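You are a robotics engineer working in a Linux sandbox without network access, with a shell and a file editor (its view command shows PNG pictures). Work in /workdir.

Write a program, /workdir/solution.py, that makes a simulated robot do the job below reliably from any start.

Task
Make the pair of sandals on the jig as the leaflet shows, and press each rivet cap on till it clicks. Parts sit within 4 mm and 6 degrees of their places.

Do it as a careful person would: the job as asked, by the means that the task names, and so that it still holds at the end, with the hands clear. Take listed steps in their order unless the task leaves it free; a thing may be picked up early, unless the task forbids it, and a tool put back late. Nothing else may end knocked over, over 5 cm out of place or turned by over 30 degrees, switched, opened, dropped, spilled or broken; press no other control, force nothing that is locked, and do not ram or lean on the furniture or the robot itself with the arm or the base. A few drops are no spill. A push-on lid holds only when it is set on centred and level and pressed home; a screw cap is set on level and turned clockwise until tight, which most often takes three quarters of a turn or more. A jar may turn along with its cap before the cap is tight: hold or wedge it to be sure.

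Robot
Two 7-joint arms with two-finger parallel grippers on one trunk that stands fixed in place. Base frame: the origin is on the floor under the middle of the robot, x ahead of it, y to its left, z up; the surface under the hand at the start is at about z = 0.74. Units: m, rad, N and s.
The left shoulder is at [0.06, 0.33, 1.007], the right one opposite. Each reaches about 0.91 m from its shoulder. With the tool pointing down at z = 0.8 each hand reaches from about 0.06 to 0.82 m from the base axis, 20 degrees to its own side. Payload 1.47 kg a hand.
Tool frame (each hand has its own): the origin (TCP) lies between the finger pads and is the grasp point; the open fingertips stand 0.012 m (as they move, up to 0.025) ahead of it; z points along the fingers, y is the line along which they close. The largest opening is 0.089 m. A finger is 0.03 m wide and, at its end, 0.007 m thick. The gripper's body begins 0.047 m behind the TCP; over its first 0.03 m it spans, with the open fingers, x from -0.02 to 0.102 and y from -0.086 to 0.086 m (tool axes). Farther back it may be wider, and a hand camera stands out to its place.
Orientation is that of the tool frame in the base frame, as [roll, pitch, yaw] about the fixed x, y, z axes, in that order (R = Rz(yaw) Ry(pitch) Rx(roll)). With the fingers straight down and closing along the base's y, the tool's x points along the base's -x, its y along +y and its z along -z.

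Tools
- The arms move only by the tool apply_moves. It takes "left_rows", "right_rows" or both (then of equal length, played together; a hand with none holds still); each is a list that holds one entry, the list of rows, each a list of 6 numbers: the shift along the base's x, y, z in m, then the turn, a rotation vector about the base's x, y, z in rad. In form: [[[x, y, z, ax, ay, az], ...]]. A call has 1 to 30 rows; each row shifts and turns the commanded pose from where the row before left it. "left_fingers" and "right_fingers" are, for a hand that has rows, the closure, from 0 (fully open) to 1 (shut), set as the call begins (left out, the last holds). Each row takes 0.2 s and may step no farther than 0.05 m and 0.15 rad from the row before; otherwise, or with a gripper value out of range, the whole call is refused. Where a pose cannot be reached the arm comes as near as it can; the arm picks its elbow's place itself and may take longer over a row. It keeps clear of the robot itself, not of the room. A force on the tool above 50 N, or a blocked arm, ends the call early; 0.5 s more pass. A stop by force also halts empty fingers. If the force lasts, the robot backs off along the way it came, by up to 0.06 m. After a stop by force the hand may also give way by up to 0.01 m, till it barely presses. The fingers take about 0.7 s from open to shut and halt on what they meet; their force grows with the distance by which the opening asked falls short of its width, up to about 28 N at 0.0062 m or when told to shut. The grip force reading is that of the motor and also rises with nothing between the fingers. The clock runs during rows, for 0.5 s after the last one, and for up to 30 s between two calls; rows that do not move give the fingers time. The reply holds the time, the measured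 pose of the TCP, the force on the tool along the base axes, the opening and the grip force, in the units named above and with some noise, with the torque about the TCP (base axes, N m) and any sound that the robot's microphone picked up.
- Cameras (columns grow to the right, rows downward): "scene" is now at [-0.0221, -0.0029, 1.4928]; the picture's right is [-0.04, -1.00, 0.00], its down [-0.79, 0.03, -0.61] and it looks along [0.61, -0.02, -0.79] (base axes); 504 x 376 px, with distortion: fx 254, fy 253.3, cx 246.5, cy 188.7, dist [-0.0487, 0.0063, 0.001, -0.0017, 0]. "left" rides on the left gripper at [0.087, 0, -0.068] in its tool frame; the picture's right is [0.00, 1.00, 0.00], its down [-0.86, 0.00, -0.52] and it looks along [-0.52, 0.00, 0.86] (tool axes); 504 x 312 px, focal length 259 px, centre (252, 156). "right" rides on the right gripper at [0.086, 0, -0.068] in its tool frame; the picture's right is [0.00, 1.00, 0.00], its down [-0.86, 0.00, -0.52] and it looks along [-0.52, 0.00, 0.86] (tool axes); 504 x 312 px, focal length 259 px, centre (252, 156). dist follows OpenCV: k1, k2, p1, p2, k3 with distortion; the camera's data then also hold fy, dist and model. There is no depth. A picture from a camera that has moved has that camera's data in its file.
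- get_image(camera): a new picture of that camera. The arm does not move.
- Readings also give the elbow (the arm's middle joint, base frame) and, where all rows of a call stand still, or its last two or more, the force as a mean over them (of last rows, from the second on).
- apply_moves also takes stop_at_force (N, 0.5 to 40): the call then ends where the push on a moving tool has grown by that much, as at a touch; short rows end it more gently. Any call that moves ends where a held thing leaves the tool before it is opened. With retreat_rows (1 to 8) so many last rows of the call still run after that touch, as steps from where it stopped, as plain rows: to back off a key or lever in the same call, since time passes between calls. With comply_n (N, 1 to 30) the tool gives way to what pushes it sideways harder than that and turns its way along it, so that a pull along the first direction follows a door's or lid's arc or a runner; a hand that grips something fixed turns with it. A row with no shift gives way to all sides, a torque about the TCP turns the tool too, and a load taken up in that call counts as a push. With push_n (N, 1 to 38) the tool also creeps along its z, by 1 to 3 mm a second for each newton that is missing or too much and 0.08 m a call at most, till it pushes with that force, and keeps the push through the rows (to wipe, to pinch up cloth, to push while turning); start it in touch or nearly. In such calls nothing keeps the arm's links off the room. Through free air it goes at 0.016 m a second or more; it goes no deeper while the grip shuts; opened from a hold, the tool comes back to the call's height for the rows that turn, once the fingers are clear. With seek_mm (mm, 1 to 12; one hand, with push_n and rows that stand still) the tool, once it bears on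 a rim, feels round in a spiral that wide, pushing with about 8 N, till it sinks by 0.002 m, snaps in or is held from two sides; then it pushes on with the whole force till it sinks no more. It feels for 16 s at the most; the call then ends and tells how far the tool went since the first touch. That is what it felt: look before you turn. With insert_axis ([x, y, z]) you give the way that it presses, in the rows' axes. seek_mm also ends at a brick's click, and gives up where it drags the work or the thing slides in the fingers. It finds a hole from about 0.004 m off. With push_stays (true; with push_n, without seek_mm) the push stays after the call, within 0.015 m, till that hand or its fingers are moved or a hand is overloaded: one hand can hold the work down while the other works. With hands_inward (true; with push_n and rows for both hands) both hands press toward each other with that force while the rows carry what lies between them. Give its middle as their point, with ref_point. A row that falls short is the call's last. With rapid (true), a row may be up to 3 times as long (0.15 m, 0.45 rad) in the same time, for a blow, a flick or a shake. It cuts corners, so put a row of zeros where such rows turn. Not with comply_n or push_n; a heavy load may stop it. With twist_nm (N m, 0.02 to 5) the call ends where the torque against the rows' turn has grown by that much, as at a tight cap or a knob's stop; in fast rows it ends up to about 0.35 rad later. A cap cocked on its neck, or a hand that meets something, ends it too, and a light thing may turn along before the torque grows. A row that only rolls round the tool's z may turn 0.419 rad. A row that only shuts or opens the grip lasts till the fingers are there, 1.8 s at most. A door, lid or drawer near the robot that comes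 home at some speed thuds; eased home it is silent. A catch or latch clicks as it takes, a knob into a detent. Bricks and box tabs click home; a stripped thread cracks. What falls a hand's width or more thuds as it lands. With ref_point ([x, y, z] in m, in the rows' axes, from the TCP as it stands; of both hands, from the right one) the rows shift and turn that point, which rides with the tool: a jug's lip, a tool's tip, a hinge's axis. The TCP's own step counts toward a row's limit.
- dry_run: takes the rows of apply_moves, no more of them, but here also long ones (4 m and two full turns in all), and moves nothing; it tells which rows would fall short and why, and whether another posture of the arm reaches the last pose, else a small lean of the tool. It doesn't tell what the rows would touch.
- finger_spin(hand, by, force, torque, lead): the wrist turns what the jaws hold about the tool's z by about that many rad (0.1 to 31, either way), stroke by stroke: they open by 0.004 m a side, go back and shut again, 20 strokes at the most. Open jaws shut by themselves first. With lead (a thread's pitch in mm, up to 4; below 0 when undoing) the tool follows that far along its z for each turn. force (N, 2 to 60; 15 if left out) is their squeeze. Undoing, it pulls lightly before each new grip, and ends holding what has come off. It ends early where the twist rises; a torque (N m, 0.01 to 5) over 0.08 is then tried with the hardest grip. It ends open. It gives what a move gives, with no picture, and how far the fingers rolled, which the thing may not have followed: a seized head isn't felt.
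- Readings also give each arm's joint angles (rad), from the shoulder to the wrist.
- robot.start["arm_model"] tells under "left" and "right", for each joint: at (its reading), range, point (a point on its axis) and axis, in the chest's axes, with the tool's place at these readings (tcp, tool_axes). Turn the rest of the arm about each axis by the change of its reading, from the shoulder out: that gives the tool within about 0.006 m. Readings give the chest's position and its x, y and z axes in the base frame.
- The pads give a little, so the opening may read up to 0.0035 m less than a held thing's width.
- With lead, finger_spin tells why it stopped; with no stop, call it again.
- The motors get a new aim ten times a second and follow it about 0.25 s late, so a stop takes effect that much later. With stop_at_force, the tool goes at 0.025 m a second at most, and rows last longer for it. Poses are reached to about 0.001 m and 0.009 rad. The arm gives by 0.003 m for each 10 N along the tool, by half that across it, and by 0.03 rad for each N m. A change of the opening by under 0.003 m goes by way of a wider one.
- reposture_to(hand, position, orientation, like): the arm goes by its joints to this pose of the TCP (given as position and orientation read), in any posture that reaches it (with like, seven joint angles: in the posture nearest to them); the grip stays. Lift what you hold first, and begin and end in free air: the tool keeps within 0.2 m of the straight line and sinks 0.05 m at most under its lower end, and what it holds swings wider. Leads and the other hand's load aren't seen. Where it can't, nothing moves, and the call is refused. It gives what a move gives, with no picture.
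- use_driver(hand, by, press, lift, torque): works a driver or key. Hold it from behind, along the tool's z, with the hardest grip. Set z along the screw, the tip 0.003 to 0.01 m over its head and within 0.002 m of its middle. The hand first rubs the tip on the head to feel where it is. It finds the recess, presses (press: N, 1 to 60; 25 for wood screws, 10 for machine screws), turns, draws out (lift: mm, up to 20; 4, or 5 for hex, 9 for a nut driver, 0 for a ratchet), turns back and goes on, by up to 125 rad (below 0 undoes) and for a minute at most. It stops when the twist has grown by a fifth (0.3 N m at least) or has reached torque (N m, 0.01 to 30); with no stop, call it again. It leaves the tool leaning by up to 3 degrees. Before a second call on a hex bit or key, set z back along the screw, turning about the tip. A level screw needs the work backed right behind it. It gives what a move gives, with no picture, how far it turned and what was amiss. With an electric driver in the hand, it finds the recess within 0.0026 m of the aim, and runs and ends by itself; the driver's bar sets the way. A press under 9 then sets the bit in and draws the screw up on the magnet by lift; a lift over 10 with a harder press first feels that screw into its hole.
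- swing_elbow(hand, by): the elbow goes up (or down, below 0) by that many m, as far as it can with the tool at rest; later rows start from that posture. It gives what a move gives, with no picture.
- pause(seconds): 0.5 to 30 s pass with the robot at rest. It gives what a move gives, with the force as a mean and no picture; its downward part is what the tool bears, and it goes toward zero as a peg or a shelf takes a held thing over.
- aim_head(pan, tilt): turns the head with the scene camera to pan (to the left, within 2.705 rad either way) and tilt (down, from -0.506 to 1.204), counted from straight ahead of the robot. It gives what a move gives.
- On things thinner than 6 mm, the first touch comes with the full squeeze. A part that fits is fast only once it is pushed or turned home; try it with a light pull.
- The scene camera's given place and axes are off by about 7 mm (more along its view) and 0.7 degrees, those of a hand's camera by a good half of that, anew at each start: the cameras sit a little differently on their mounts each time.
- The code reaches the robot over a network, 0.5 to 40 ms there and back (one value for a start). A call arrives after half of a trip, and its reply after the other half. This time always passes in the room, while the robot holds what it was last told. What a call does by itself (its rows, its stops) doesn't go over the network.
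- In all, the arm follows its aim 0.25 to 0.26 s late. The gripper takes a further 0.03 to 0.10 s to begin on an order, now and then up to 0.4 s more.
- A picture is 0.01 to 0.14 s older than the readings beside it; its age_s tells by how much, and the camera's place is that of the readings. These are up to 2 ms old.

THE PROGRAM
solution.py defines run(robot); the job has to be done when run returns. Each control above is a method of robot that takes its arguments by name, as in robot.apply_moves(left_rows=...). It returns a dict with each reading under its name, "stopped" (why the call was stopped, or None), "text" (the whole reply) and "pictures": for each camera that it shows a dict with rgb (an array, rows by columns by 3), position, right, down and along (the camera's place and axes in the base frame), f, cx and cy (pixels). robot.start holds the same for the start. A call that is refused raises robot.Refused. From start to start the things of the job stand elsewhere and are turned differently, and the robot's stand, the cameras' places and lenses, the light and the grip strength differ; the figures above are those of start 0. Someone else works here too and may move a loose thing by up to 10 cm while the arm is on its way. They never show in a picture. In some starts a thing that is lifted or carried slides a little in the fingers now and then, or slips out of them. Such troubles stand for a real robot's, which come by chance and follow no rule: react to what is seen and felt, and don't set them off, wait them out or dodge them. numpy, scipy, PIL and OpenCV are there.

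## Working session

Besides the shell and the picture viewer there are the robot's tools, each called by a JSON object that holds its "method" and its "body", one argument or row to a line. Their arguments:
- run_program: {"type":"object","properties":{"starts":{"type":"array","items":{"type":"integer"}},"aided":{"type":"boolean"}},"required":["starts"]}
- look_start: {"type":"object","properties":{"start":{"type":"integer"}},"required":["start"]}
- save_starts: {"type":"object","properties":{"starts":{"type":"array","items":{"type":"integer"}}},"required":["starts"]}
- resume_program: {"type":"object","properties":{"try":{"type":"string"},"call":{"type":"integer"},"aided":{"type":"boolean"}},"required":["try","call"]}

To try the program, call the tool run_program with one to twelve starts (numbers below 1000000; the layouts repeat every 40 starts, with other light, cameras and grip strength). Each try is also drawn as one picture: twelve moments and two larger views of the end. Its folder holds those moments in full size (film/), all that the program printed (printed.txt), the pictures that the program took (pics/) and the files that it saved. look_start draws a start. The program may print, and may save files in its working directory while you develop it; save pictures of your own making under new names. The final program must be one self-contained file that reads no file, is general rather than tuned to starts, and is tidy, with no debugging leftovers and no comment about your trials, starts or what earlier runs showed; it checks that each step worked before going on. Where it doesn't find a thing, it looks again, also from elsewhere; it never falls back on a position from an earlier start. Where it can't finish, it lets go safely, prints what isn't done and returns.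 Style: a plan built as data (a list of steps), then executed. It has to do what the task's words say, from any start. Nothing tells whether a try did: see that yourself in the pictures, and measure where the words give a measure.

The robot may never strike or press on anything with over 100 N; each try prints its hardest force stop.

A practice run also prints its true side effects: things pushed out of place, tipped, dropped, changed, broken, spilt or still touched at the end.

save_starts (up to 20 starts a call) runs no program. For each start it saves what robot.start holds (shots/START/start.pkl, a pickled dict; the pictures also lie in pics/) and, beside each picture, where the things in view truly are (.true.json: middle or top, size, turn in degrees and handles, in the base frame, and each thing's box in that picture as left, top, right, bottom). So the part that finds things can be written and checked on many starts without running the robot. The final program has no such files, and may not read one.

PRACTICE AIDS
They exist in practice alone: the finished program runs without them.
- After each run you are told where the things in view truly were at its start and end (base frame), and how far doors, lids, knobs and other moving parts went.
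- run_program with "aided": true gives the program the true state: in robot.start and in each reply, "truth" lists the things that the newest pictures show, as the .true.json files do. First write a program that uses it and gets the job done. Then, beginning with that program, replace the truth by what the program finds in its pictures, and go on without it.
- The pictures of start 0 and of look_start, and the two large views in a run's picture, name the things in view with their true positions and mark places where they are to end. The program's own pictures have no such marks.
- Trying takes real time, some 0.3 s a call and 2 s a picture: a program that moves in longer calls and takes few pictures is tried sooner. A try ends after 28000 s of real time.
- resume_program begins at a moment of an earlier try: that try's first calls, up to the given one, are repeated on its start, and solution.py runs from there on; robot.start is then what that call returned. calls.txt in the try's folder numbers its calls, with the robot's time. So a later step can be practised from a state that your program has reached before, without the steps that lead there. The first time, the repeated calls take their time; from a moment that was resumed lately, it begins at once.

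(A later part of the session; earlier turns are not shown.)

{"method": "run_program", "body": {
  "starts": [43,46,56,60]
}}

```text
start 43: the program ran to its end; ended at 687 s after 486 calls; force stops 0; side effects: none; picture: runs/021_start43/film.png
truly, at the start (base frame, m): left-foot sandal sole middle [0.5, 0.16, 0.764], turned -90.0 degrees; left-foot cork footbed middle [0.5, 0.292, 0.754], turned -90.0 degrees; red toe strap middle [0.302, 0.35, 0.76], turned -79.0 degrees; brown instep strap middle [0.54, 0.393, 0.764], turned 13.0 degrees; right-foot sandal sole middle [0.5, -0.25, 0.764], turned -90.0 degrees; right-foot cork footbed middle [0.512, -0.452, 0.753], turned -63.0 degrees; red toe strap middle [0.319, -0.395, 0.763], turned -5.0 degrees; brown instep strap middle [0.324, -0.238, 0.772], turned 16.0 degrees; rivet cap middle [0.326, 0.027, 0.754], turned 119.0 degrees; rivet cap middle [0.358, -0.327, 0.754], turned 72.0 degrees; sandal jig middle [0.49, -0.045, 0.759], turned -90.0 degrees; sandal making board middle [0.455, -0.045, 0.744], turned -90.0 degrees
truly, at the end (base frame, m): left-foot sandal sole middle [0.49, 0.016, 0.78], turned -90.0 degrees; left-foot cork footbed middle [0.49, 0.015, 0.782], turned -90.0 degrees; red toe strap middle [0.533, 0.016, 0.801], turned -90.0 degrees; brown instep strap middle [0.46, 0.016, 0.81], turned 90.0 degrees; right-foot sandal sole middle [0.49, -0.107, 0.78], turned -90.0 degrees; right-foot cork footbed middle [0.491, -0.107, 0.782], turned -90.0 degrees; red toe strap middle [0.532, -0.107, 0.801], turned 90.0 degrees; brown instep strap middle [0.459, -0.107, 0.81], turned -89.0 degrees; rivet cap middle [0.46, -0.022, 0.795], turned -61.0 degrees; rivet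 cap middle [0.534, -0.027, 0.795], turned 84.0 degrees; rivet cap middle [0.459, -0.069, 0.795], turned 142.0 degrees; rivet cap middle [0.533, -0.064, 0.795], turned 50.0 degrees
Both sandals are made.

start 46: the program ran to its end; ended at 1015 s after 723 calls; force stops 0; side effects: sandal cap left on the floor; picture: runs/021_start46/film.png
truly, at the start (base frame, m): left-foot sandal sole middle [0.65, 0.21, 0.764], turned -90.0 degrees; left-foot cork footbed middle [0.7, 0.389, 0.754], turned -165.0 degrees; red toe strap middle [0.489, 0.424, 0.76], turned -75.0 degrees; brown instep strap middle [0.469, 0.247, 0.772], turned -154.0 degrees; right-foot sandal sole middle [0.65, -0.2, 0.764], turned -90.0 degrees; right-foot cork footbed middle [0.666, -0.424, 0.751], turned -75.0 degrees; red toe strap middle [0.467, -0.32, 0.763], turned 15.0 degrees; brown instep strap middle [0.476, -0.209, 0.772], turned -114.0 degrees; rivet cap middle [0.5, 0.051, 0.754], turned -163.0 degrees; rivet cap middle [0.427, -0.246, 0.745], turned 176.0 degrees; rivet cap middle [0.53, 0.33, 0.754], turned 4.0 degrees; rivet cap middle [0.446, 0.136, 0.754], turned -177.0 degrees; rivet cap middle [0.493, 0.315, 0.754], turned 14.0 degrees; rivet cap middle [0.422, -0.04, 0.745], turned -154.0 degrees; rivet cap middle [0.718, -0.324, 0.754], turned 98.0 degrees; rivet cap middle [0.407, -0.19, 0.745], turned -179.0 degrees
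truly, at the end (base frame, m): left-foot sandal sole middle [0.641, 0.068, 0.78], turned -90.0 degrees; left-foot cork footbed middle [0.641, 0.067, 0.782], turned -90.0 degrees; red toe strap middle [0.684, 0.069, 0.801], turned -90.0 degrees; brown instep strap middle [0.61, 0.068, 0.81], turned -90.0 degrees; right-foot sandal sole middle [0.64, -0.057, 0.78], turned -90.0 degrees; right-foot cork footbed middle [0.64, -0.057, 0.782], turned -90.0 degrees; red toe strap middle [0.683, -0.057, 0.801], turned -90.0 degrees; brown instep strap middle [0.609, -0.058, 0.81], turned -89.0 degrees; rivet cap middle [0.61, 0.029, 0.795], turned -71.0 degrees; rivet cap middle [0.61, 0.105, 0.795], turned -176.0 degrees; rivet cap middle [0.609, -0.019, 0.795], turned -92.0 degrees
right footbed on the right sandal: the fingers did not close on the right footbed as they should
cap 2 of the right sandal: the cap slipped out of the fingers
cap 3 of the right sandal: the cap is no longer where it was
cap 4 of the right sandal: no cap is to be seen
cap 4 of the right sandal: no cap is to be seen
cap 4 of the right sandal: no cap is to be seen
cap 4 of the right sandal: no cap is to be seen
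cap 4 of the right sandal: no cap is to be seen
cap 4 of the right sandal: no cap is to be seen
cap 4 of the right sandal: no cap is to be seen
cap 4 of the right sandal: no cap is to be seen
Not done: cap 4 of the right sandal

start 56: the program ran to its end; ended at 298 s after 176 calls; force stops 0; side effects: none; picture: runs/021_start56/film.png
truly, at the start (base frame, m): left-foot sandal sole middle [0.45, 0.26, 0.764], turned -90.0 degrees; left-foot cork footbed middle [0.45, 0.392, 0.754], turned -90.0 degrees; red toe strap middle [0.469, 0.504, 0.754], turned 166.0 degrees; brown instep strap middle [0.246, 0.288, 0.769], turned -162.0 degrees; right-foot sandal sole middle [0.45, -0.15, 0.764], turned -90.0 degrees; right-foot cork footbed middle [0.408, -0.331, 0.754], turned 31.0 degrees; red toe strap middle [0.225, -0.145, 0.76], turned 114.0 degrees; brown instep strap middle [0.264, -0.303, 0.772], turned -69.0 degrees; sandal jig middle [0.44, 0.055, 0.759], turned -90.0 degrees; sandal making board middle [0.405, 0.055, 0.744], turned -90.0 degrees; sandal leaflet middle [0.719, 0.082, 0.873], turned -89.0 degrees; yellow duster middle [0.733, 0.409, 0.756]; blue sock middle [0.656, -0.369, 0.743]
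truly, at the end (base frame, m): left-foot sandal sole middle [0.441, 0.117, 0.78], turned -90.0 degrees; left-foot cork footbed middle [0.44, 0.117, 0.782], turned -90.0 degrees; red toe strap middle [0.469, 0.504, 0.754], turned 166.0 degrees; brown instep strap middle [0.246, 0.288, 0.769], turned -162.0 degrees; right-foot sandal sole middle [0.44, -0.007, 0.78], turned -90.0 degrees; right-foot cork footbed middle [0.408, -0.331, 0.754], turned 31.0 degrees; red toe strap middle [0.225, -0.145, 0.76], turned 114.0 degrees; brown instep strap middle [0.264, -0.303, 0.772], turned -69.0 degrees; rivet cap middle [0.232, 0.125, 0.747], turned 61.0 degrees; rivet cap middle [0.211, 0.18, 0.745], turned 110.0 degrees; rivet cap middle [0.211, 0.212, 0.745], turned 103.0 degrees; rivet cap middle [0.32, 0.221, 0.754], turned -114.0 degrees; rivet cap middle [0.226, 0.005, 0.745], turned -179.0 degrees; blue sock middle [0.656, -0.369, 0.743]; blue sock middle [0.761, -0.369, 0.743]; box lid middle [0.21, -0.648, 0.668], turned -90.0 degrees
right footbed on the right sandal: the right arm was stopped: stopped (right hand): the arm was blocked (forearm on something outside); the commanded pose is now the measured one
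right footbed on the right sandal: the right arm was stopped: stopped (right hand): the arm was blocked; the commanded pose is now the measured one
right footbed on the right sandal: the right arm was stopped: stopped (right hand): the arm was blocked; the commanded pose is now the measured one
right footbed on the right sandal: the right arm was stopped: stopped (right hand): the arm was blocked (forearm on something outside); the commanded pose is now the measured one
right footbed on the right sandal: the right hand did not arrive: stopped in row 2 (right hand): the arm was blocked (forearm on something outside); the commanded pose is now the measured one
right footbed on the right sandal: the right arm was stopped: stopped (right hand): the arm was blocked (forearm on something outside); the commanded pose is now the measured one
right footbed on the right sandal: the right arm was stopped: stopped (right hand): the arm was blocked; the commanded pose is now the measured one
right footbed on the right sandal: the right hand did not arrive: stopped in row 2 (right hand): the arm was blocked (forearm on something outside); the commanded pose is now the measured one
Not done: right footbed on the right sandal

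start 60: the program ran to its end; ended at 789 s after 537 calls; force stops 0; side effects: none; picture: runs/021_start60/film.png
truly, at the start (base frame, m): left-foot sandal sole middle [0.5, 0.21, 0.764], turned -90.0 degrees; left-foot cork footbed middle [0.5, 0.342, 0.754], turned -90.0 degrees; red toe strap middle [0.314, 0.308, 0.76], turned -4.0 degrees; brown instep strap middle [0.3, 0.189, 0.772], turned -134.0 degrees; right-foot sandal sole middle [0.523, -0.211, 0.764], turned 101.0 degrees; right-foot cork footbed middle [0.518, -0.37, 0.754], turned 94.0 degrees; red toe strap middle [0.33, -0.378, 0.763], turned 137.0 degrees; brown instep strap middle [0.322, -0.19, 0.772], turned 36.0 degrees; rivet cap middle [0.336, -0.125, 0.754], turned -36.0 degrees; rivet cap middle [0.485, 0.444, 0.745], turned 70.0 degrees; rivet cap middle [0.3, -0.134, 0.754], turned 18.0 degrees; sandal jig middle [0.49, 0.005, 0.759], turned -90.0 degrees; sandal making board middle [0.455, 0.005, 0.744], turned -90.0 degrees; blue sock middle [0.706, -0.419, 0.743]
truly, at the end (base frame, m): left-foot sandal sole middle [0.49, 0.066, 0.78], turned -90.0 degrees; left-foot cork footbed middle [0.49, 0.065, 0.782], turned -90.0 degrees; red toe strap middle [0.532, 0.065, 0.801], turned -90.0 degrees; brown instep strap middle [0.459, 0.066, 0.81], turned -90.0 degrees; right-foot sandal sole middle [0.491, -0.056, 0.78], turned -90.0 degrees; right-foot cork footbed middle [0.491, -0.056, 0.782], turned -90.0 degrees; red toe strap middle [0.534, -0.056, 0.801], turned -90.0 degrees; brown instep strap middle [0.46, -0.055, 0.81], turned 89.0 degrees; rivet cap middle [0.458, 0.104, 0.795], turned 15.0 degrees; rivet cap middle [0.533, 0.023, 0.795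], turned 93.0 degrees; rivet cap middle [0.532, 0.109, 0.795], turned 69.0 degrees; rivet cap middle [0.46, -0.018, 0.795], turned -152.0 degrees
left sole on the left sandal: the left sole does not sit right
Both sandals are made.
```

```bash
cd /workdir; ./S 021; grep -B10 -A3 'TROUBLE the fingers did not close' runs/021_start46/log.txt | grep -v 'pic v' | cut -c1-170; grep -B8 -A40 'TROUBLE the cap slipped' runs/021_start46/log.txt | grep -v 'bore' | cut -c1-190 | head -40
```

```text
--- 021_start43 END [] 687.4 cpu 101
  right footbed on the right sandal (7, call 142) | move right right footbed aside [ 0.494 -0.326  0.771]
  inserts 16, refusals 0
--- 021_start46 END ['cap 4 of the right sandal'] 1014.5 cpu 157
  right footbed on the right sandal (7, call 142) | move right right footbed aside [ 0.669 -0.17   0.776]
  right footbed on the right sandal (7, call 142) | TROUBLE the fingers did not close on the right footbed as they should
  right footbed on the right sandal (7, call 142) | move right right footbed aside [ 0.645 -0.164  0.776]
  cap 2 of the left sandal (13, call 330) |    sought [ 0.1  2.5 -1.7 -1.  -3.9  0.7] ['snap']
  cap 2 of the right sandal (17, call 424) | TROUBLE the cap slipped out of the fingers
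  cap 3 of the right sandal (18, call 462) | TROUBLE the cap is no longer where it was
  cap 3 of the right sandal (18, call 462) | move left cap aside [ 0.513 -0.195  0.773]
  cap 3 of the right sandal (18, call 462) | move right cap aside [ 0.537 -0.209  0.772]
  cap 4 of the right sandal (19, call 560) | TROUBLE no cap is to be seen
  cap 4 of the right sandal (19, call 560) | TROUBLE no cap is to be seen
  cap 4 of the right sandal (19, call 560) | TROUBLE no cap is to be seen
  cap 4 of the right sandal (19, call 560) | TROUBLE no cap is to be seen
  cap 4 of the right sandal (19, call 560) | TROUBLE no cap is to be seen
  cap 4 of the right sandal (19, call 560) | TROUBLE no cap is to be seen
  cap 4 of the right sandal (19, call 560) | TROUBLE no cap is to be seen
  cap 4 of the right sandal (19, call 560) | TROUBLE no cap is to be seen
  inserts 16, refusals 2
--- 021_start56 END ['right footbed on the right sandal'] 297.5 cpu 57
  right footbed on the right sandal (7, call 138) | leant: forearm leant on something, up to 42 N': '', 'hardest press of base, trunk or arm so far': '33 N', 'sto
  right footbed on the right sandal (7, call 138) | TROUBLE the right arm was stopped: stopped (right hand): the arm was blocked (forearm on something outside); t
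  right footbed on the right sandal (7, call 138) | leant: forearm leant on something, up to 5 N': '', 'hardest press of base, trunk or arm so far': '33 N', 'stop
  right footbed on the right sandal (7, call 138) | leant: forearm leant on something, up to 40 N': '', 'hardest press of base, trunk or arm so far': '33 N', 'sto
  right footbed on the right sandal (7, call 138) | TROUBLE the right arm was stopped: stopped (right hand): the arm was blocked; the commanded pose is now the me
  right footbed on the right sandal (7, call 138) | leant: forearm leant on something, up to 9 N': '', 'hardest press of base, trunk or arm so far': '33 N', 'stop
  right footbed on the right sandal (7, call 138) | leant: forearm leant on something, up to 62 N': '', 'hardest press of base, trunk or arm so far': '33 N', 'sto
  right footbed on the right sandal (7, call 138) | TROUBLE the right arm was stopped: stopped (right hand): the arm was blocked; the commanded pose is now the me
  right footbed on the right sandal (7, call 138) | leant: forearm leant on something, up to 5 N': '', 'hardest press of base, trunk or arm so far': '33 N', 'stop
  right footbed on the right sandal (7, call 138) | leant: forearm leant on something, up to 39 N': '', 'hardest press of base, trunk or arm so far': '33 N', 'sto
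  right footbed on the right sandal (7, call 138) | TROUBLE the right arm was stopped: stopped (right hand): the arm was blocked (forearm on something outside); t
  right footbed on the right sandal (7, call 138) | leant: forearm leant on something, up to 6 N': '', 'hardest press of base, trunk or arm so far': '33 N', 'stop
  right footbed on the right sandal (7, call 138) | leant: forearm leant on something, up to 44 N': '', 'hardest press of base, trunk or arm so far': '44 N', 'sto
  right footbed on the right sandal (7, call 138) | leant: forearm leant on something, up to 51 N': '', 'hardest press of base, trunk or arm so far': '44 N', 'sto
  right footbed on the right sandal (7, call 138) | TROUBLE the right hand did not arrive: stopped in row 2 (right hand): the arm was blocked (forearm on somethin
  right footbed on the right sandal (7, call 138) | leant: forearm leant on something, up to 14 N': '', 'hardest press of base, trunk or arm so far': '44 N', 'sto
  right footbed on the right sandal (7, call 138) | leant: forearm leant on something, up to 26 N': '', 'hardest press of base, trunk or arm so far': '44 N', 'sto
  right footbed on the right sandal (7, call 138) | TROUBLE the right arm was stopped: stopped (right hand): the arm was blocked (forearm on something outside); t
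  right footbed on the right sandal (7, call 138) | leant: forearm leant on something, up to 8 N': '', 'hardest press of base, trunk or arm so far': '44 N', 'stop
  right footbed on the right sandal (7, call 138) | leant: forearm leant on something, up to 39 N': '', 'hardest press of base, trunk or arm so far': '44 N', 'sto
  right footbed on the right sandal (7, call 138) | TROUBLE the right arm was stopped: stopped (right hand): the arm was blocked; the commanded pose is now the me
  right footbed on the right sandal (7, call 138) | leant: forearm leant on something, up to 39 N': '', 'hardest press of base, trunk or arm so far': '44 N', 'sto
  right footbed on the right sandal (7, call 138) | leant: forearm leant on something, up to 47 N': '', 'hardest press of base, trunk or arm so far': '44 N', 'sto
  right footbed on the right sandal (7, call 138) | TROUBLE the right hand did not arrive: stopped in row 2 (right hand): the arm was blocked (forearm on somethin
  right footbed on the right sandal (7, call 138) | leant: forearm leant on something, up to 20 N': '', 'hardest press of base, trunk or arm so far': '44 N', 'sto
  inserts 3, refusals 0
--- 021_start60 END [] 788.8 cpu 119
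  left sole on the left sandal (4, call 62) | TROUBLE the left sole does not sit right
  cap 4 of the left sandal (15, call 377) | move right cap aside [ 0.395 -0.203  0.773]
  cap 4 of the left sandal (15, call 377) |    sought [-0.2  0.9 -1.2  7.2 -4.8 -2. ] ['snap']
  cap 3 of the right sandal (18, call 470) | move right cap aside [ 0.394 -0.202  0.772]
  inserts 19, refusals 0
   t216.7 repos r n0 p[ 0.6937 -0.363   0.8841] w0.0887 f[-0.4 -0.2  0.1] q[-0.1  0.6 -0.   1.4  0.1  1.1  1.2]   
   t217.8 apply r n3 p[ 0.6936 -0.3611  0.8078] w0.0400 f[ 0.5  0.3 -0.6] q[-0.1  0.7 -0.   1.4  0.1  1.   1.2] {'right_fingers': 0.551}  
   seen right footbed 0.99 [ 0.6661 -0.4242  0.7505] tilt 7 confirmed [1.0, 1.0]
move right right footbed aside [ 0.669 -0.17   0.776]
   t224.2 apply r n2 p[ 0.6938 -0.3648  0.8101] w0.0370 f[-0.3  0.1 -0.1] q[-0.1  0.7 -0.   1.4  0.2  1.   1.1] {'right_fingers': 0.587}  
   t225.1 apply r n2 p[ 0.6944 -0.3648  0.7987] w0.0370 f[0.7 0.2 0.7] q[-0.1  0.8 -0.   1.4  0.2  1.   1.1]   
   t226.6 apply r n5 p[ 0.6937 -0.3646  0.7797] w0.0370 f[-0.1 -0.3  0.2] q[-0.1  0.8 -0.   1.5  0.2  0.9  1.1] {'stop_at_force': 6}  
   t228.3 apply r n4 p[ 0.6937 -0.3645  0.78  ] w0.0000 f[-0.5  0.  -0.5] q[-0.1  0.8 -0.   1.5  0.2  0.9  1.1] {'right_fingers': 1.0}  
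   t229.8 apply r n3 p[ 0.6937 -0.3645  0.7799] w0.0369 f[-0.4  0.4  0.1] q[-0.1  0.8 -0.   1.5  0.2  0.9  1.1] {'right_fingers': 0.587}  
TROUBLE the fingers did not close on the right footbed as they should
   t231.1 apply r n3 p[ 0.693  -0.3674  0.885 ] w0.0369 f[ 0.3  0.1 -0.8] q[-0.1  0.6 -0.   1.4  0.1  1.1  1.2]   
   t237.6 repos r n0 p[ 0.6529 -0.4029  0.8919] w0.0369 f[-0.5 -0.2 -0.8] q[ 0.   0.4 -0.   1.9 -0.6  0.7  1.4]   
   t238.9 apply r n2 p[ 0.6531 -0.4028  0.8918] w0.0889 f[-0.1  0.5  0.8] q[ 0.   0.4 -0.   1.9 -0.6  0.7  1.4] {'right_fingers': 0.0}  
   t620.1 apply r n2 p[ 0.4182 -0.2463  0.7816] w0.0249 f[-0.7  0.2 -0.1] q[ 0.6  0.1 -0.4  2.6  0.   0.5 -2.9]   
   t621.4 apply r n4 p[ 0.4191 -0.2462  0.7656] w0.0249 f[ 0.1 -1.1  0.6] q[ 0.6  0.1 -0.4  2.6  0.1  0.4 -3. ] {'stop_at_force': 6}  
   t623.1 apply r n4 p[ 0.4191 -0.2462  0.7656] w0.0126 f[ 0.  -0.6 -1.3] q[ 0.6  0.1 -0.4  2.6  0.1  0.4 -3. ] {'right_fingers': 1.0}  
   t624.2 apply r n3 p[ 0.419  -0.247   0.7859] w0.0126 f[0.4 0.  0.2] q[ 0.6  0.  -0.4  2.6  0.   0.5 -2.9]   
   [pic v098 right]
   held cap 1.0 [-0.3 -0.  -0.6  0.   2.5 -0. ] [-8.7 -0.  21.4]
   t631.2 apply r n30 p[ 0.61   -0.1453  0.8692] w0.0000 f[ 0.  -0.5  0.2] q[ 0.9  0.6 -0.7  1.7  0.4  1.   0.3]   
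   t634.2 apply r n12 p[ 0.6831 -0.1061  0.8694] w0.0000 f[ 0.4 -0.5  0.5] q[ 0.8  0.9 -0.8  1.2  0.6  1.3  1.6]   
TROUBLE the cap slipped out of the fingers
   t634.9 apply r n1 p[ 0.6847 -0.1045  0.8833] w0.0000 f[-0.5 -0.7 -1.2] q[ 0.8  0.9 -0.8  1.1  0.6  1.3  1.6]   
   t638.5 repos r n0 p[ 0.4076 -0.1572  0.8848] w0.0000 f[-0.4 -0.4 -0.5] q[ 0.9  0.  -0.2  2.2 -0.4  1.2  2.4]   
   t639.8 apply r n4 p[ 0.4089 -0.1569  0.7966] w0.0887 f[-0.5 -0.7  0.7] q[ 0.8  0.2 -0.2  2.3 -0.4  0.9  2.5] {'right_fingers': 0.0}  {'heard': 'thud, thud, thud'}
   [pic v099 right]
   seen cap 0.88 [ 0.4075 -0.1963  0.7436] tilt 0  None
   t642.1 apply r n6 p[ 0.4065 -0.2038  0.7917] w0.0397 f[-0.4 -0.3  0.3] q[ 0.6  0.  -0.3  2.6  0.   0.5  1.9] {'right_fingers': 0.551}  
   [pic v100 right]
   seen cap 0.87 [ 0.408  -0.1963  0.7436] tilt 0 confirmed [0.99, 1.0]
move right cap seat [ 0.682 -0.109  0.817]
   t643.8 apply r n2 p[ 0.4079 -0.2037  0.7913] w0.0249 f[-0.3  1.   0.1] q[ 0.6  0.  -0.3  2.6  0.   0.5  1.9] {'right_fingers': 0.721}  
   t644.7 apply r n2 p[ 0.4071 -0.2049  0.7822] w0.0249 f[ 0.5  0.4 -0.5] q[ 0.6  0.1 -0.3  2.6  0.   0.5  1.9]   
   t646.2 apply r n5 p[ 0.4086 -0.2048  0.7666] w0.0249 f[ 0.1 -0.4 -0.7] q[ 0.6  0.1 -0.3  2.6  0.1  0.4  1.9] {'stop_at_force': 6}  
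   t647.7 apply r n4 p[ 0.4086 -0.2048  0.7665] w0.0126 f[0.3 1.1 0.1] q[ 0.6  0.1 -0.3  2.6  0.1  0.4  1.9] {'right_fingers': 1.0}  
   t648.8 apply r n3 p[ 0.4083 -0.2056  0.788 ] w0.0126 f[-0.2 -0.2  1. ] q[ 0.6  0.  -0.3  2.6  0.   0.5  1.9]   
   [pic v101 right]
   held cap 1.0 [-0.3  0.  -0.4  0.   3.6 -0. ] [-8.8  0.  22.5]
   t652.3 apply r n14 p[ 0.682  -0.1101  0.8729] w0.0126 f[-1.1 -0.2 -0.7] q[ 0.5  0.8 -0.2  1.2  0.2  1.2  1.8]   
   [pic v102 right]
   held cap 0.89 [-0.1  0.   0.2 -0.   3.6 -0. ] [-9.   0.1 22.7]
   jig [ 0.2  0.2 -0.   0.  -0.  -0.6] 1.0
   t653.9 apply r n5 p[ 0.6843 -0.1102  0.8276] w0.0126 f[0.  0.3 0.5] q[ 0.5  0.8 -0.2  1.3  0.2  1.1  1.8]   
   [pic v103 right]
   held cap 0.88 [-0.  -0.  -0.2  0.   0.   0. ] [-9.   0.1 22.5]
   jig [ 0.   0.1 -0.   0.  -0.  -0.2] 1.0
   t655.1 apply r n3 p[ 0.6843 -0.1102  0.8268] w0.0126 f[ 0.1 -0.2 -0.6] q[ 0.5  0.8 -0.2  1.3  0.2  1.1  1.8]   
   t656.0 apply r n2 p[ 0.6831 -0.1101  0.8246] w0.0126 f[-0.1  0.1  0.1] q[ 0.5  0.8 -0.2  1.3  0.2  1.1  1.8]   
   t657.9 apply r n7 p[ 0.6833 -0.1091  0.818 ] w0.0126 f[-0.9 -0.2  0.9] q[ 0.5  0.8 -0.2  1.3  0.2  1.   1.8] {'stop_at_force': 3} stopped in row 7 (right hand): the force on the tool chan
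   inserted [-0.9  0. ] [ 0.4  1.1  0.9 -4.7 -3.8 -5.2]
   t660.2 apply r n12 p[ 0.6835 -0.1092  0.8169] w0.0126 f[-0.9  1.3  0.3] q[ 0.5  0.8 -0.2  1.3  0.2  1.1  1.8] {'stop_at_force': 12} stopped in row 9 (right hand): the force on the tool ch
   pressed [ 0.5  1.1 -0.1 -0.7  1.4 -5.2] ['snap']
   t661.5 apply r n3 p[ 0.6834 -0.1091  0.8169] w0.0244 f[ 0.3 -0.7 -0.2] q[ 0.5  0.8 -0.2  1.3  0.2  1.1  1.8] {'right_fingers': 0.724}  
```

```bash
cd /workdir; grep -A32 '== right footbed' runs/021_start56/log.txt | cut -c1-250; grep -B14 -A16 'TROUBLE the left sole' runs/021_start60/log.txt | grep -v '^   t[0-9]' | cut -c1-170
```

```text
== right footbed on the right sandal (step 7, call 138, cpu 31)
   t194.6 apply l n1 p[0.3766 0.1186 0.8843] w0.0889 f[-0.3  0.8  0.8] q[ 0.2 -0.2  0.4  2.5  0.1  0.8  0.5]   
   t197.7 repos l n0 p[0.3013 0.6554 1.0089] w0.0889 f[ 0.5 -0.6 -1. ] q[-0.9 -0.2 -0.1  2.2 -0.   1.2 -0.9]   
   t199.4 apply l n2 p[0.2999 0.6563 1.0089] w0.0889 f[0.4 0.5 0.5] q[-0.9 -0.2 -0.1  2.2 -0.   1.2 -0.9]   
   t203.1 repos r n0 p[ 0.4217 -0.3064  0.8964] w0.0887 f[-0.7 -1.   0.2] q[ 0.  -0.   0.2  2.3 -0.3  1.2  2.5]   
   t204.1 apply r n2 p[ 0.4214 -0.3067  0.8964] w0.0887 f[ 0.   0.5 -0.6] q[ 0.  -0.   0.2  2.3 -0.3  1.2  2.5] {'right_fingers': 0.0}  
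   [pic v032 right]
   seen right footbed 1.0 [ 0.4077 -0.33    0.7553] tilt 0  None
   t210.9 repos r n0 p[ 0.4427 -0.3709  0.8857] w0.0887 f[ 0.  -0.1  0.6] q[-0.  -0.2 -0.1  2.5 -0.   0.8 -2.1]  stopped (right hand): the arm was blocked (forearm on something outside); the commanded pose is now the measured one {'the right forearm 
TROUBLE the right arm was stopped: stopped (right hand): the arm was blocked (forearm on something outside); the commanded pose is now the measured one
   t218.9 repos r n0 p[ 0.4201 -0.3065  0.8969] w0.0887 f[-0.8  0.8 -0.1] q[ 0.  -0.   0.2  2.3 -0.3  1.2  2.5]   {'the right forearm leant on something, up to 5 N': '', 'hardest press of base, trunk or arm so far': '33 N', 'stops so far': 1}
   t219.9 apply r n2 p[ 0.4202 -0.3064  0.8968] w0.0887 f[ 0.4  0.  -0.2] q[ 0.  -0.   0.2  2.3 -0.3  1.2  2.5] {'right_fingers': 0.0}  {'hardest press of base, trunk or arm so far': '33 N', 'stops so far': 1}
   [pic v033 right]
   seen right footbed 1.0 [ 0.4077 -0.3305  0.7554] tilt 0  None
   t223.6 repos r n0 p[ 0.4437 -0.3707  0.8858] w0.0887 f[-0.2 -0.2  1. ] q[-0.1 -0.2 -0.   2.5 -0.   0.8  0.9]  stopped (right hand): the arm was blocked; the commanded pose is now the measured one {'the right forearm leant on something, up to 40 N'
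TROUBLE the right arm was stopped: stopped (right hand): the arm was blocked; the commanded pose is now the measured one
   t226.4 repos r n0 p[ 0.3946 -0.3073  0.8967] w0.0887 f[-0.2  0.7  0.1] q[-0.1 -0.5  0.4  2.7 -0.4  0.7  1.6]   {'the right forearm leant on something, up to 9 N': '', 'hardest press of base, trunk or arm so far': '33 N', 'stops so far': 2}
   t227.4 apply r n2 p[ 0.3947 -0.3071  0.8967] w0.0887 f[-0.2  0.7 -0.4] q[-0.1 -0.5  0.4  2.7 -0.4  0.7  1.6] {'right_fingers': 0.0}  {'hardest press of base, trunk or arm so far': '33 N', 'stops so far': 2}
   [pic v034 right]
   seen right footbed 1.0 [ 0.4074 -0.3299  0.7552] tilt 0  None
   t230.2 repos r n0 p[ 0.4377 -0.3751  0.8859] w0.0887 f[ 0.4  0.2 -0.5] q[-0.1 -0.2  0.   2.5 -0.   0.8  0.9]  stopped (right hand): the arm was blocked; the commanded pose is now the measured one {'the right forearm leant on something, up to 62 N'
TROUBLE the right arm was stopped: stopped (right hand): the arm was blocked; the commanded pose is now the measured one
   t235.4 repos r n0 p[ 0.42   -0.3067  0.8967] w0.0887 f[ 0.7 -0.4  0.2] q[-0.  -0.   0.3  2.3 -0.3  1.2  2.5]   {'the right forearm leant on something, up to 5 N': '', 'hardest press of base, trunk or arm so far': '33 N', 'stops so far': 3}
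   t236.4 apply r n2 p[ 0.42   -0.3069  0.8966] w0.0887 f[ 0.  -0.2  0.6] q[-0.  -0.   0.3  2.3 -0.3  1.2  2.5] {'right_fingers': 0.0}  {'hardest press of base, trunk or arm so far': '33 N', 'stops so far': 3}
   [pic v035 right]
   seen right footbed 1.0 [ 0.4077 -0.33    0.7553] tilt 0  None
   t243.6 repos r n0 p[ 0.443  -0.372   0.8858] w0.0887 f[ 0.4 -0.3 -0.1] q[-0.1 -0.2 -0.   2.5 -0.   0.8 -2.2]  stopped (right hand): the arm was blocked (forearm on something outside); the commanded pose is now the measured one {'the right forearm 
TROUBLE the right arm was stopped: stopped (right hand): the arm was blocked (forearm on something outside); the commanded pose is now the measured one
   t252.0 repos r n0 p[ 0.4207 -0.3066  0.8963] w0.0887 f[-0.5 -0.2 -0.2] q[ 0.  -0.   0.2  2.3 -0.3  1.2  2.5]   {'the right forearm leant on something, up to 6 N': '', 'hardest press of base, trunk or arm so far': '33 N', 'stops so far': 4}
   t252.9 apply r n2 p[ 0.4206 -0.3068  0.8963] w0.0887 f[ 0.6 -0.7  0.6] q[ 0.  -0.   0.2  2.3 -0.3  1.2  2.5] {'right_fingers': 0.0}  {'hardest press of base, trunk or arm so far': '33 N', 'stops so far': 4}
   [pic v036 right]
   seen right footbed 1.0 [ 0.4079 -0.33    0.7553] tilt 0  None
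   t260.4 repos r n0 p[ 0.4449 -0.3706  0.8864] w0.0887 f[-0.1  0.  -0.8] q[-0.  -0.2 -0.1  2.5 -0.   0.8 -2.2]   {'the right forearm leant on something, up to 44 N': '', 'hardest press of base, trunk or arm so far': '44 N', 'stops so far': 4}
   inserted [0. 0.] [ 1.  -0.9  3.3  4.9 -0.7 -3.5]
   [pic v021 left]
   held left sole 0.78 [ 0.1  0.1 -0.1  1.4  0.9  0.6] [63.6  0.7 28.2]
   jig [-0.1  0.3 -0.  -0.  -0.  -0.5] 0.74
   inserted [0. 0.] [-0.2  0.2 -0.5 -2.8  1.5  5.5]
   [pic v022 left]
   check left sole 0.36 [ -0.3   0.    0.9  11.4 -15.4  -3.4] high 2.6 0.6
TROUBLE the left sole does not sit right
   [pic v023 right]
   seen left sole 0.85 [0.491  0.0686 0.7805] tilt 0  None
   [pic v024 right]
   seen left sole 0.84 [0.4908 0.0685 0.7808] tilt 0 confirmed [0.89, 0.83]
move right left sole seat [0.427 0.067 0.793]
```

```bash
cd /workdir && wc -l src/*.py && cat build.py && cat src/kin.py
```

```text
  233 src/arm.py
  120 src/devtail.py
  253 src/find.py
  118 src/grip.py
  560 src/job.py
   57 src/job0.py
   22 src/job1.py
  135 src/kin.py
  132 src/parts.py
  275 src/see.py
 1905 total
import re, sys
job = sys.argv[1] if len(sys.argv) > 1 else 'job'
dev = len(sys.argv) > 2 and sys.argv[2] == 'dev'
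names = ['kin', 'see', 'parts', 'find', 'arm'] + job.split(',')
out, imports = [], []
for n in names:
    s = open(f'/workdir/src/{n}.py').read()
    s = re.sub(r'^from (kin|see|parts|find|arm|job\w*|bench|grip) import \*\n', '', s, flags=re.M)
    for m in re.findall(r'^(?:import|from) .*\n', s, flags=re.M):
        if m not in imports: imports.append(m)
    s = re.sub(r'^(?:import|from) .*\n', '', s, flags=re.M)
    if not dev:
        s = re.sub(r'^ *log\(.*\n', '', s, flags=re.M)
    out.append(s.strip('\n'))
its = sorted({n.strip() for i in imports if i.startswith('from itertools') for n in i.split('import')[1].split(',')})
imports = [i for i in imports if not i.startswith('from itertools')] + ['from itertools import ' + ', '.join(its) + '\n']
std = sorted(i for i in imports if not re.search('cv2|numpy|scipy', i))
lib = sorted((i for i in imports if re.search('cv2|numpy|scipy', i)), key=lambda i: (i.startswith('from'), i))
try: head = open('/workdir/src/head.txt').read()
except FileNotFoundError: head = ''
text = head + ''.join(std) + ('\n' if std else '') + ''.join(lib) + '\n' + '\n\n\n'.join(out) + '\n'
if dev:
    text += open('/workdir/src/devtail.py').read()
    opts = dict(a.split('=') for a in sys.argv[3:])
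    if 'until' in opts: text += f"_UNTIL = {opts['until']}\n"
    if 'tip' in opts: text += '_TIP = True\n'
    if 'run' in opts:
        import base64
        k = int(opts['step'])
        call = int(re.search(rf'\(step {k}, call (\d+)', open(f"/workdir/runs/{opts['run']}/log.txt").read())[1])
        text += f"_RESUME = ({k}, {call}, {base64.b64encode(open(f'/workdir/runs/' + opts['run'] + f'/state{k:02d}.pkl', 'rb').read())!r})\n"
        print('resume', opts['run'], 'call', call)
open('/workdir/solution.py', 'w').write(text)
compile(text, 'solution.py', 'exec')
print(len(text.splitlines()), 'lines')
import cv2
import numpy as np
from scipy.spatial.transform import Rotation

UP = np.array([0.0, 0.0, 1.0])
DOWN = np.diag([-1.0, 1.0, -1.0])


def turn(vector):
    return cv2.Rodrigues(np.array(vector, float))[0]


def turn_of(matrix):
    return Rotation.from_matrix(matrix).as_rotvec()


def about_z(angle):
    return turn([0.0, 0.0, angle])


def attitude(yaw, lean=0.0):
    """Tool axes: fingers down, turned by yaw; lean > 0 brings the camera's side up."""
    return about_z(yaw) @ turn([0.0, lean, 0.0]) @ DOWN


def wrap(angle):
    return (angle + np.pi) % (2 * np.pi) - np.pi


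def unit(vector):
    return vector / np.maximum(np.linalg.norm(vector, axis=-1, keepdims=True), 1e-12)


class Pose:
    """A rigid placement: axes R and origin p."""

    def __init__(self, p=(0.0, 0.0, 0.0), R=np.eye(3)):
        self.p, self.R = np.array(p, float), np.array(R, float)

    def __matmul__(self, other):
        return Pose(self.R @ other.p + self.p, self.R @ other.R)

    def __call__(self, points):
        return np.asarray(points) @ self.R.T + self.p

    def inv(self):
        return Pose(-self.R.T @ self.p, self.R.T)

    def shifted(self, by):
        return Pose(self.p + by, self.R)

    def raised(self, by):
        return self.shifted(UP * by)

    def nudged(self, step):
        """Shifted by step[:3] and turned about its own origin by step[3:], in the outer axes."""
        return Pose(self.p + step[:3], turn(step[3:]) @ self.R)

    def step_to(self, other):
        return np.r_[other.p - self.p, turn_of(other.R @ self.R.T)]

    @property
    def yaw(self):
        return np.arctan2(self.R[1, 0], self.R[0, 0])

    @property
    def tilt(self):
        return np.arccos(np.clip(self.R[2, 2], -1, 1))


class Chain:
    """Kinematics of one arm, to choose postures that keep its links off the furniture."""

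    SWIVELS = np.linspace(-1.6, 1.6, 17)
    HAND_BALLS = np.array([[0, 0, -0.09, 0.045], [0, 0, -0.15, 0.05], [0.085, 0, -0.07, 0.025],
                           [0, 0.055, -0.06, 0.03], [0, -0.055, -0.06, 0.03], [0, 0, -0.005, 0.02]])

    def __init__(self, model, chest):
        self.at = np.array(model["at"])
        self.low, self.high = np.array(model["range"]).T
        self.points = np.array(model["point"]) + chest
        self.axes = unit(np.array(model["axis"]))
        self.tool = Pose(np.array(model["tcp"]) + chest, turn(turn_of(np.array(model["tool_axes"]).T)))
        self.cross = np.array([np.cross(np.eye(3), axis) for axis in self.axes])

    def forward(self, q):
        """Joint points, joint axes, tool origin and tool axes for each row of joint angles."""
        R, p = np.tile(np.eye(3), (len(q), 1, 1)), np.zeros((len(q), 3))
        points, axes = [], []
        for i, K in enumerate(self.cross):
            points.append(R @ self.points[i] + p)
            axes.append(R @ self.axes[i])
            a = (q[:, i] - self.at[i])[:, None, None]
            R = R @ (np.eye(3) + np.sin(a) * K + (1 - np.cos(a)) * K @ K)
            p = points[-1] - R @ self.points[i]
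        return np.stack(points, 1), np.stack(axes, 1), R @ self.tool.p + p, R @ self.tool.R

    def balls(self, q):
        """Centres and radii of balls that cover the links and the hand."""
        points, _, p, R = self.forward(q)
        shoulder, elbow, wrist, head = points[:, 1], points[:, 3], points[:, 5], points[:, 6]
        links = [(shoulder + elbow) / 2, elbow, (2 * elbow + wrist) / 3, (elbow + 2 * wrist) / 3, wrist,
                 head - 0.08 * R[:, :, 2]]
        hand = np.einsum("nij,kj->nki", R, self.HAND_BALLS[:, :3]) + p[:, None]
        radii = np.r_[0.09, 0.09, 0.08, 0.07, 0.07, 0.06, self.HAND_BALLS[:, 3]]
        return np.concatenate([np.stack(links, 1), hand], 1), radii

    def postures(self, pose):
        """Elbow-up joint angles that reach the pose, one for each swivel of the arm that does."""
        reach = pose.p - 0.25 * pose.R[:, 2] - self.points[0]
        q = np.tile([0.0, 0.3, 0.0, 1.6, 0.0, 1.2, 0.0], (len(self.SWIVELS), 1))
        q[:, 2] = self.SWIVELS
        q[:, 0] = np.arctan2(reach[1], reach[0]) * self.axes[0, 2] - 0.8 * self.SWIVELS
        _, axes, _, R = self.forward(q)
        q[:, 6] = np.arctan2(np.einsum("ni,ni->n", np.cross(R[:, :, 1], pose.R[:, 1]), axes[:, 6]),
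                             R[:, :, 1] @ pose.R[:, 1])
        free = [0, 1, 3, 4, 5, 6]
        for _ in range(30):
            points, axes, p, R = self.forward(q)
            error = np.c_[pose.p - p, 0.3 * turn_of(pose.R @ R.transpose(0, 2, 1))]
            miss = np.linalg.norm(error, axis=1)
            if miss.max() < 2e-4:
                break
            J = np.concatenate([np.cross(axes, p[:, None] - points), 0.3 * axes], 2)[:, free]
            step = np.linalg.solve(J @ J.transpose(0, 2, 1) + 2e-5 * np.eye(6), J @ error[:, :, None])[:, :, 0]
            q[:, free] += step * np.minimum(1, 0.4 / np.abs(step).max(1, keepdims=True))
            q[:, 3] = np.maximum(q[:, 3], 0.45)
        q[:, [4, 6]] = wrap(q[:, [4, 6]])
        return q[(miss < 5e-4) & (q > self.low + 0.06).all(1) & (q < self.high - 0.06).all(1)]

    def strain(self, q):
        """How far each posture is from an easy one."""
        spare = np.minimum(q - self.low, self.high - q)
        spare[:, 3] = np.minimum(spare[:, 3], q[:, 3] - 0.4)
        return 0.5 * q[:, 2] ** 2 + 0.1 * q[:, 4] ** 2 + 12 * (np.maximum(0, 0.45 - spare) ** 2).sum(1)
```

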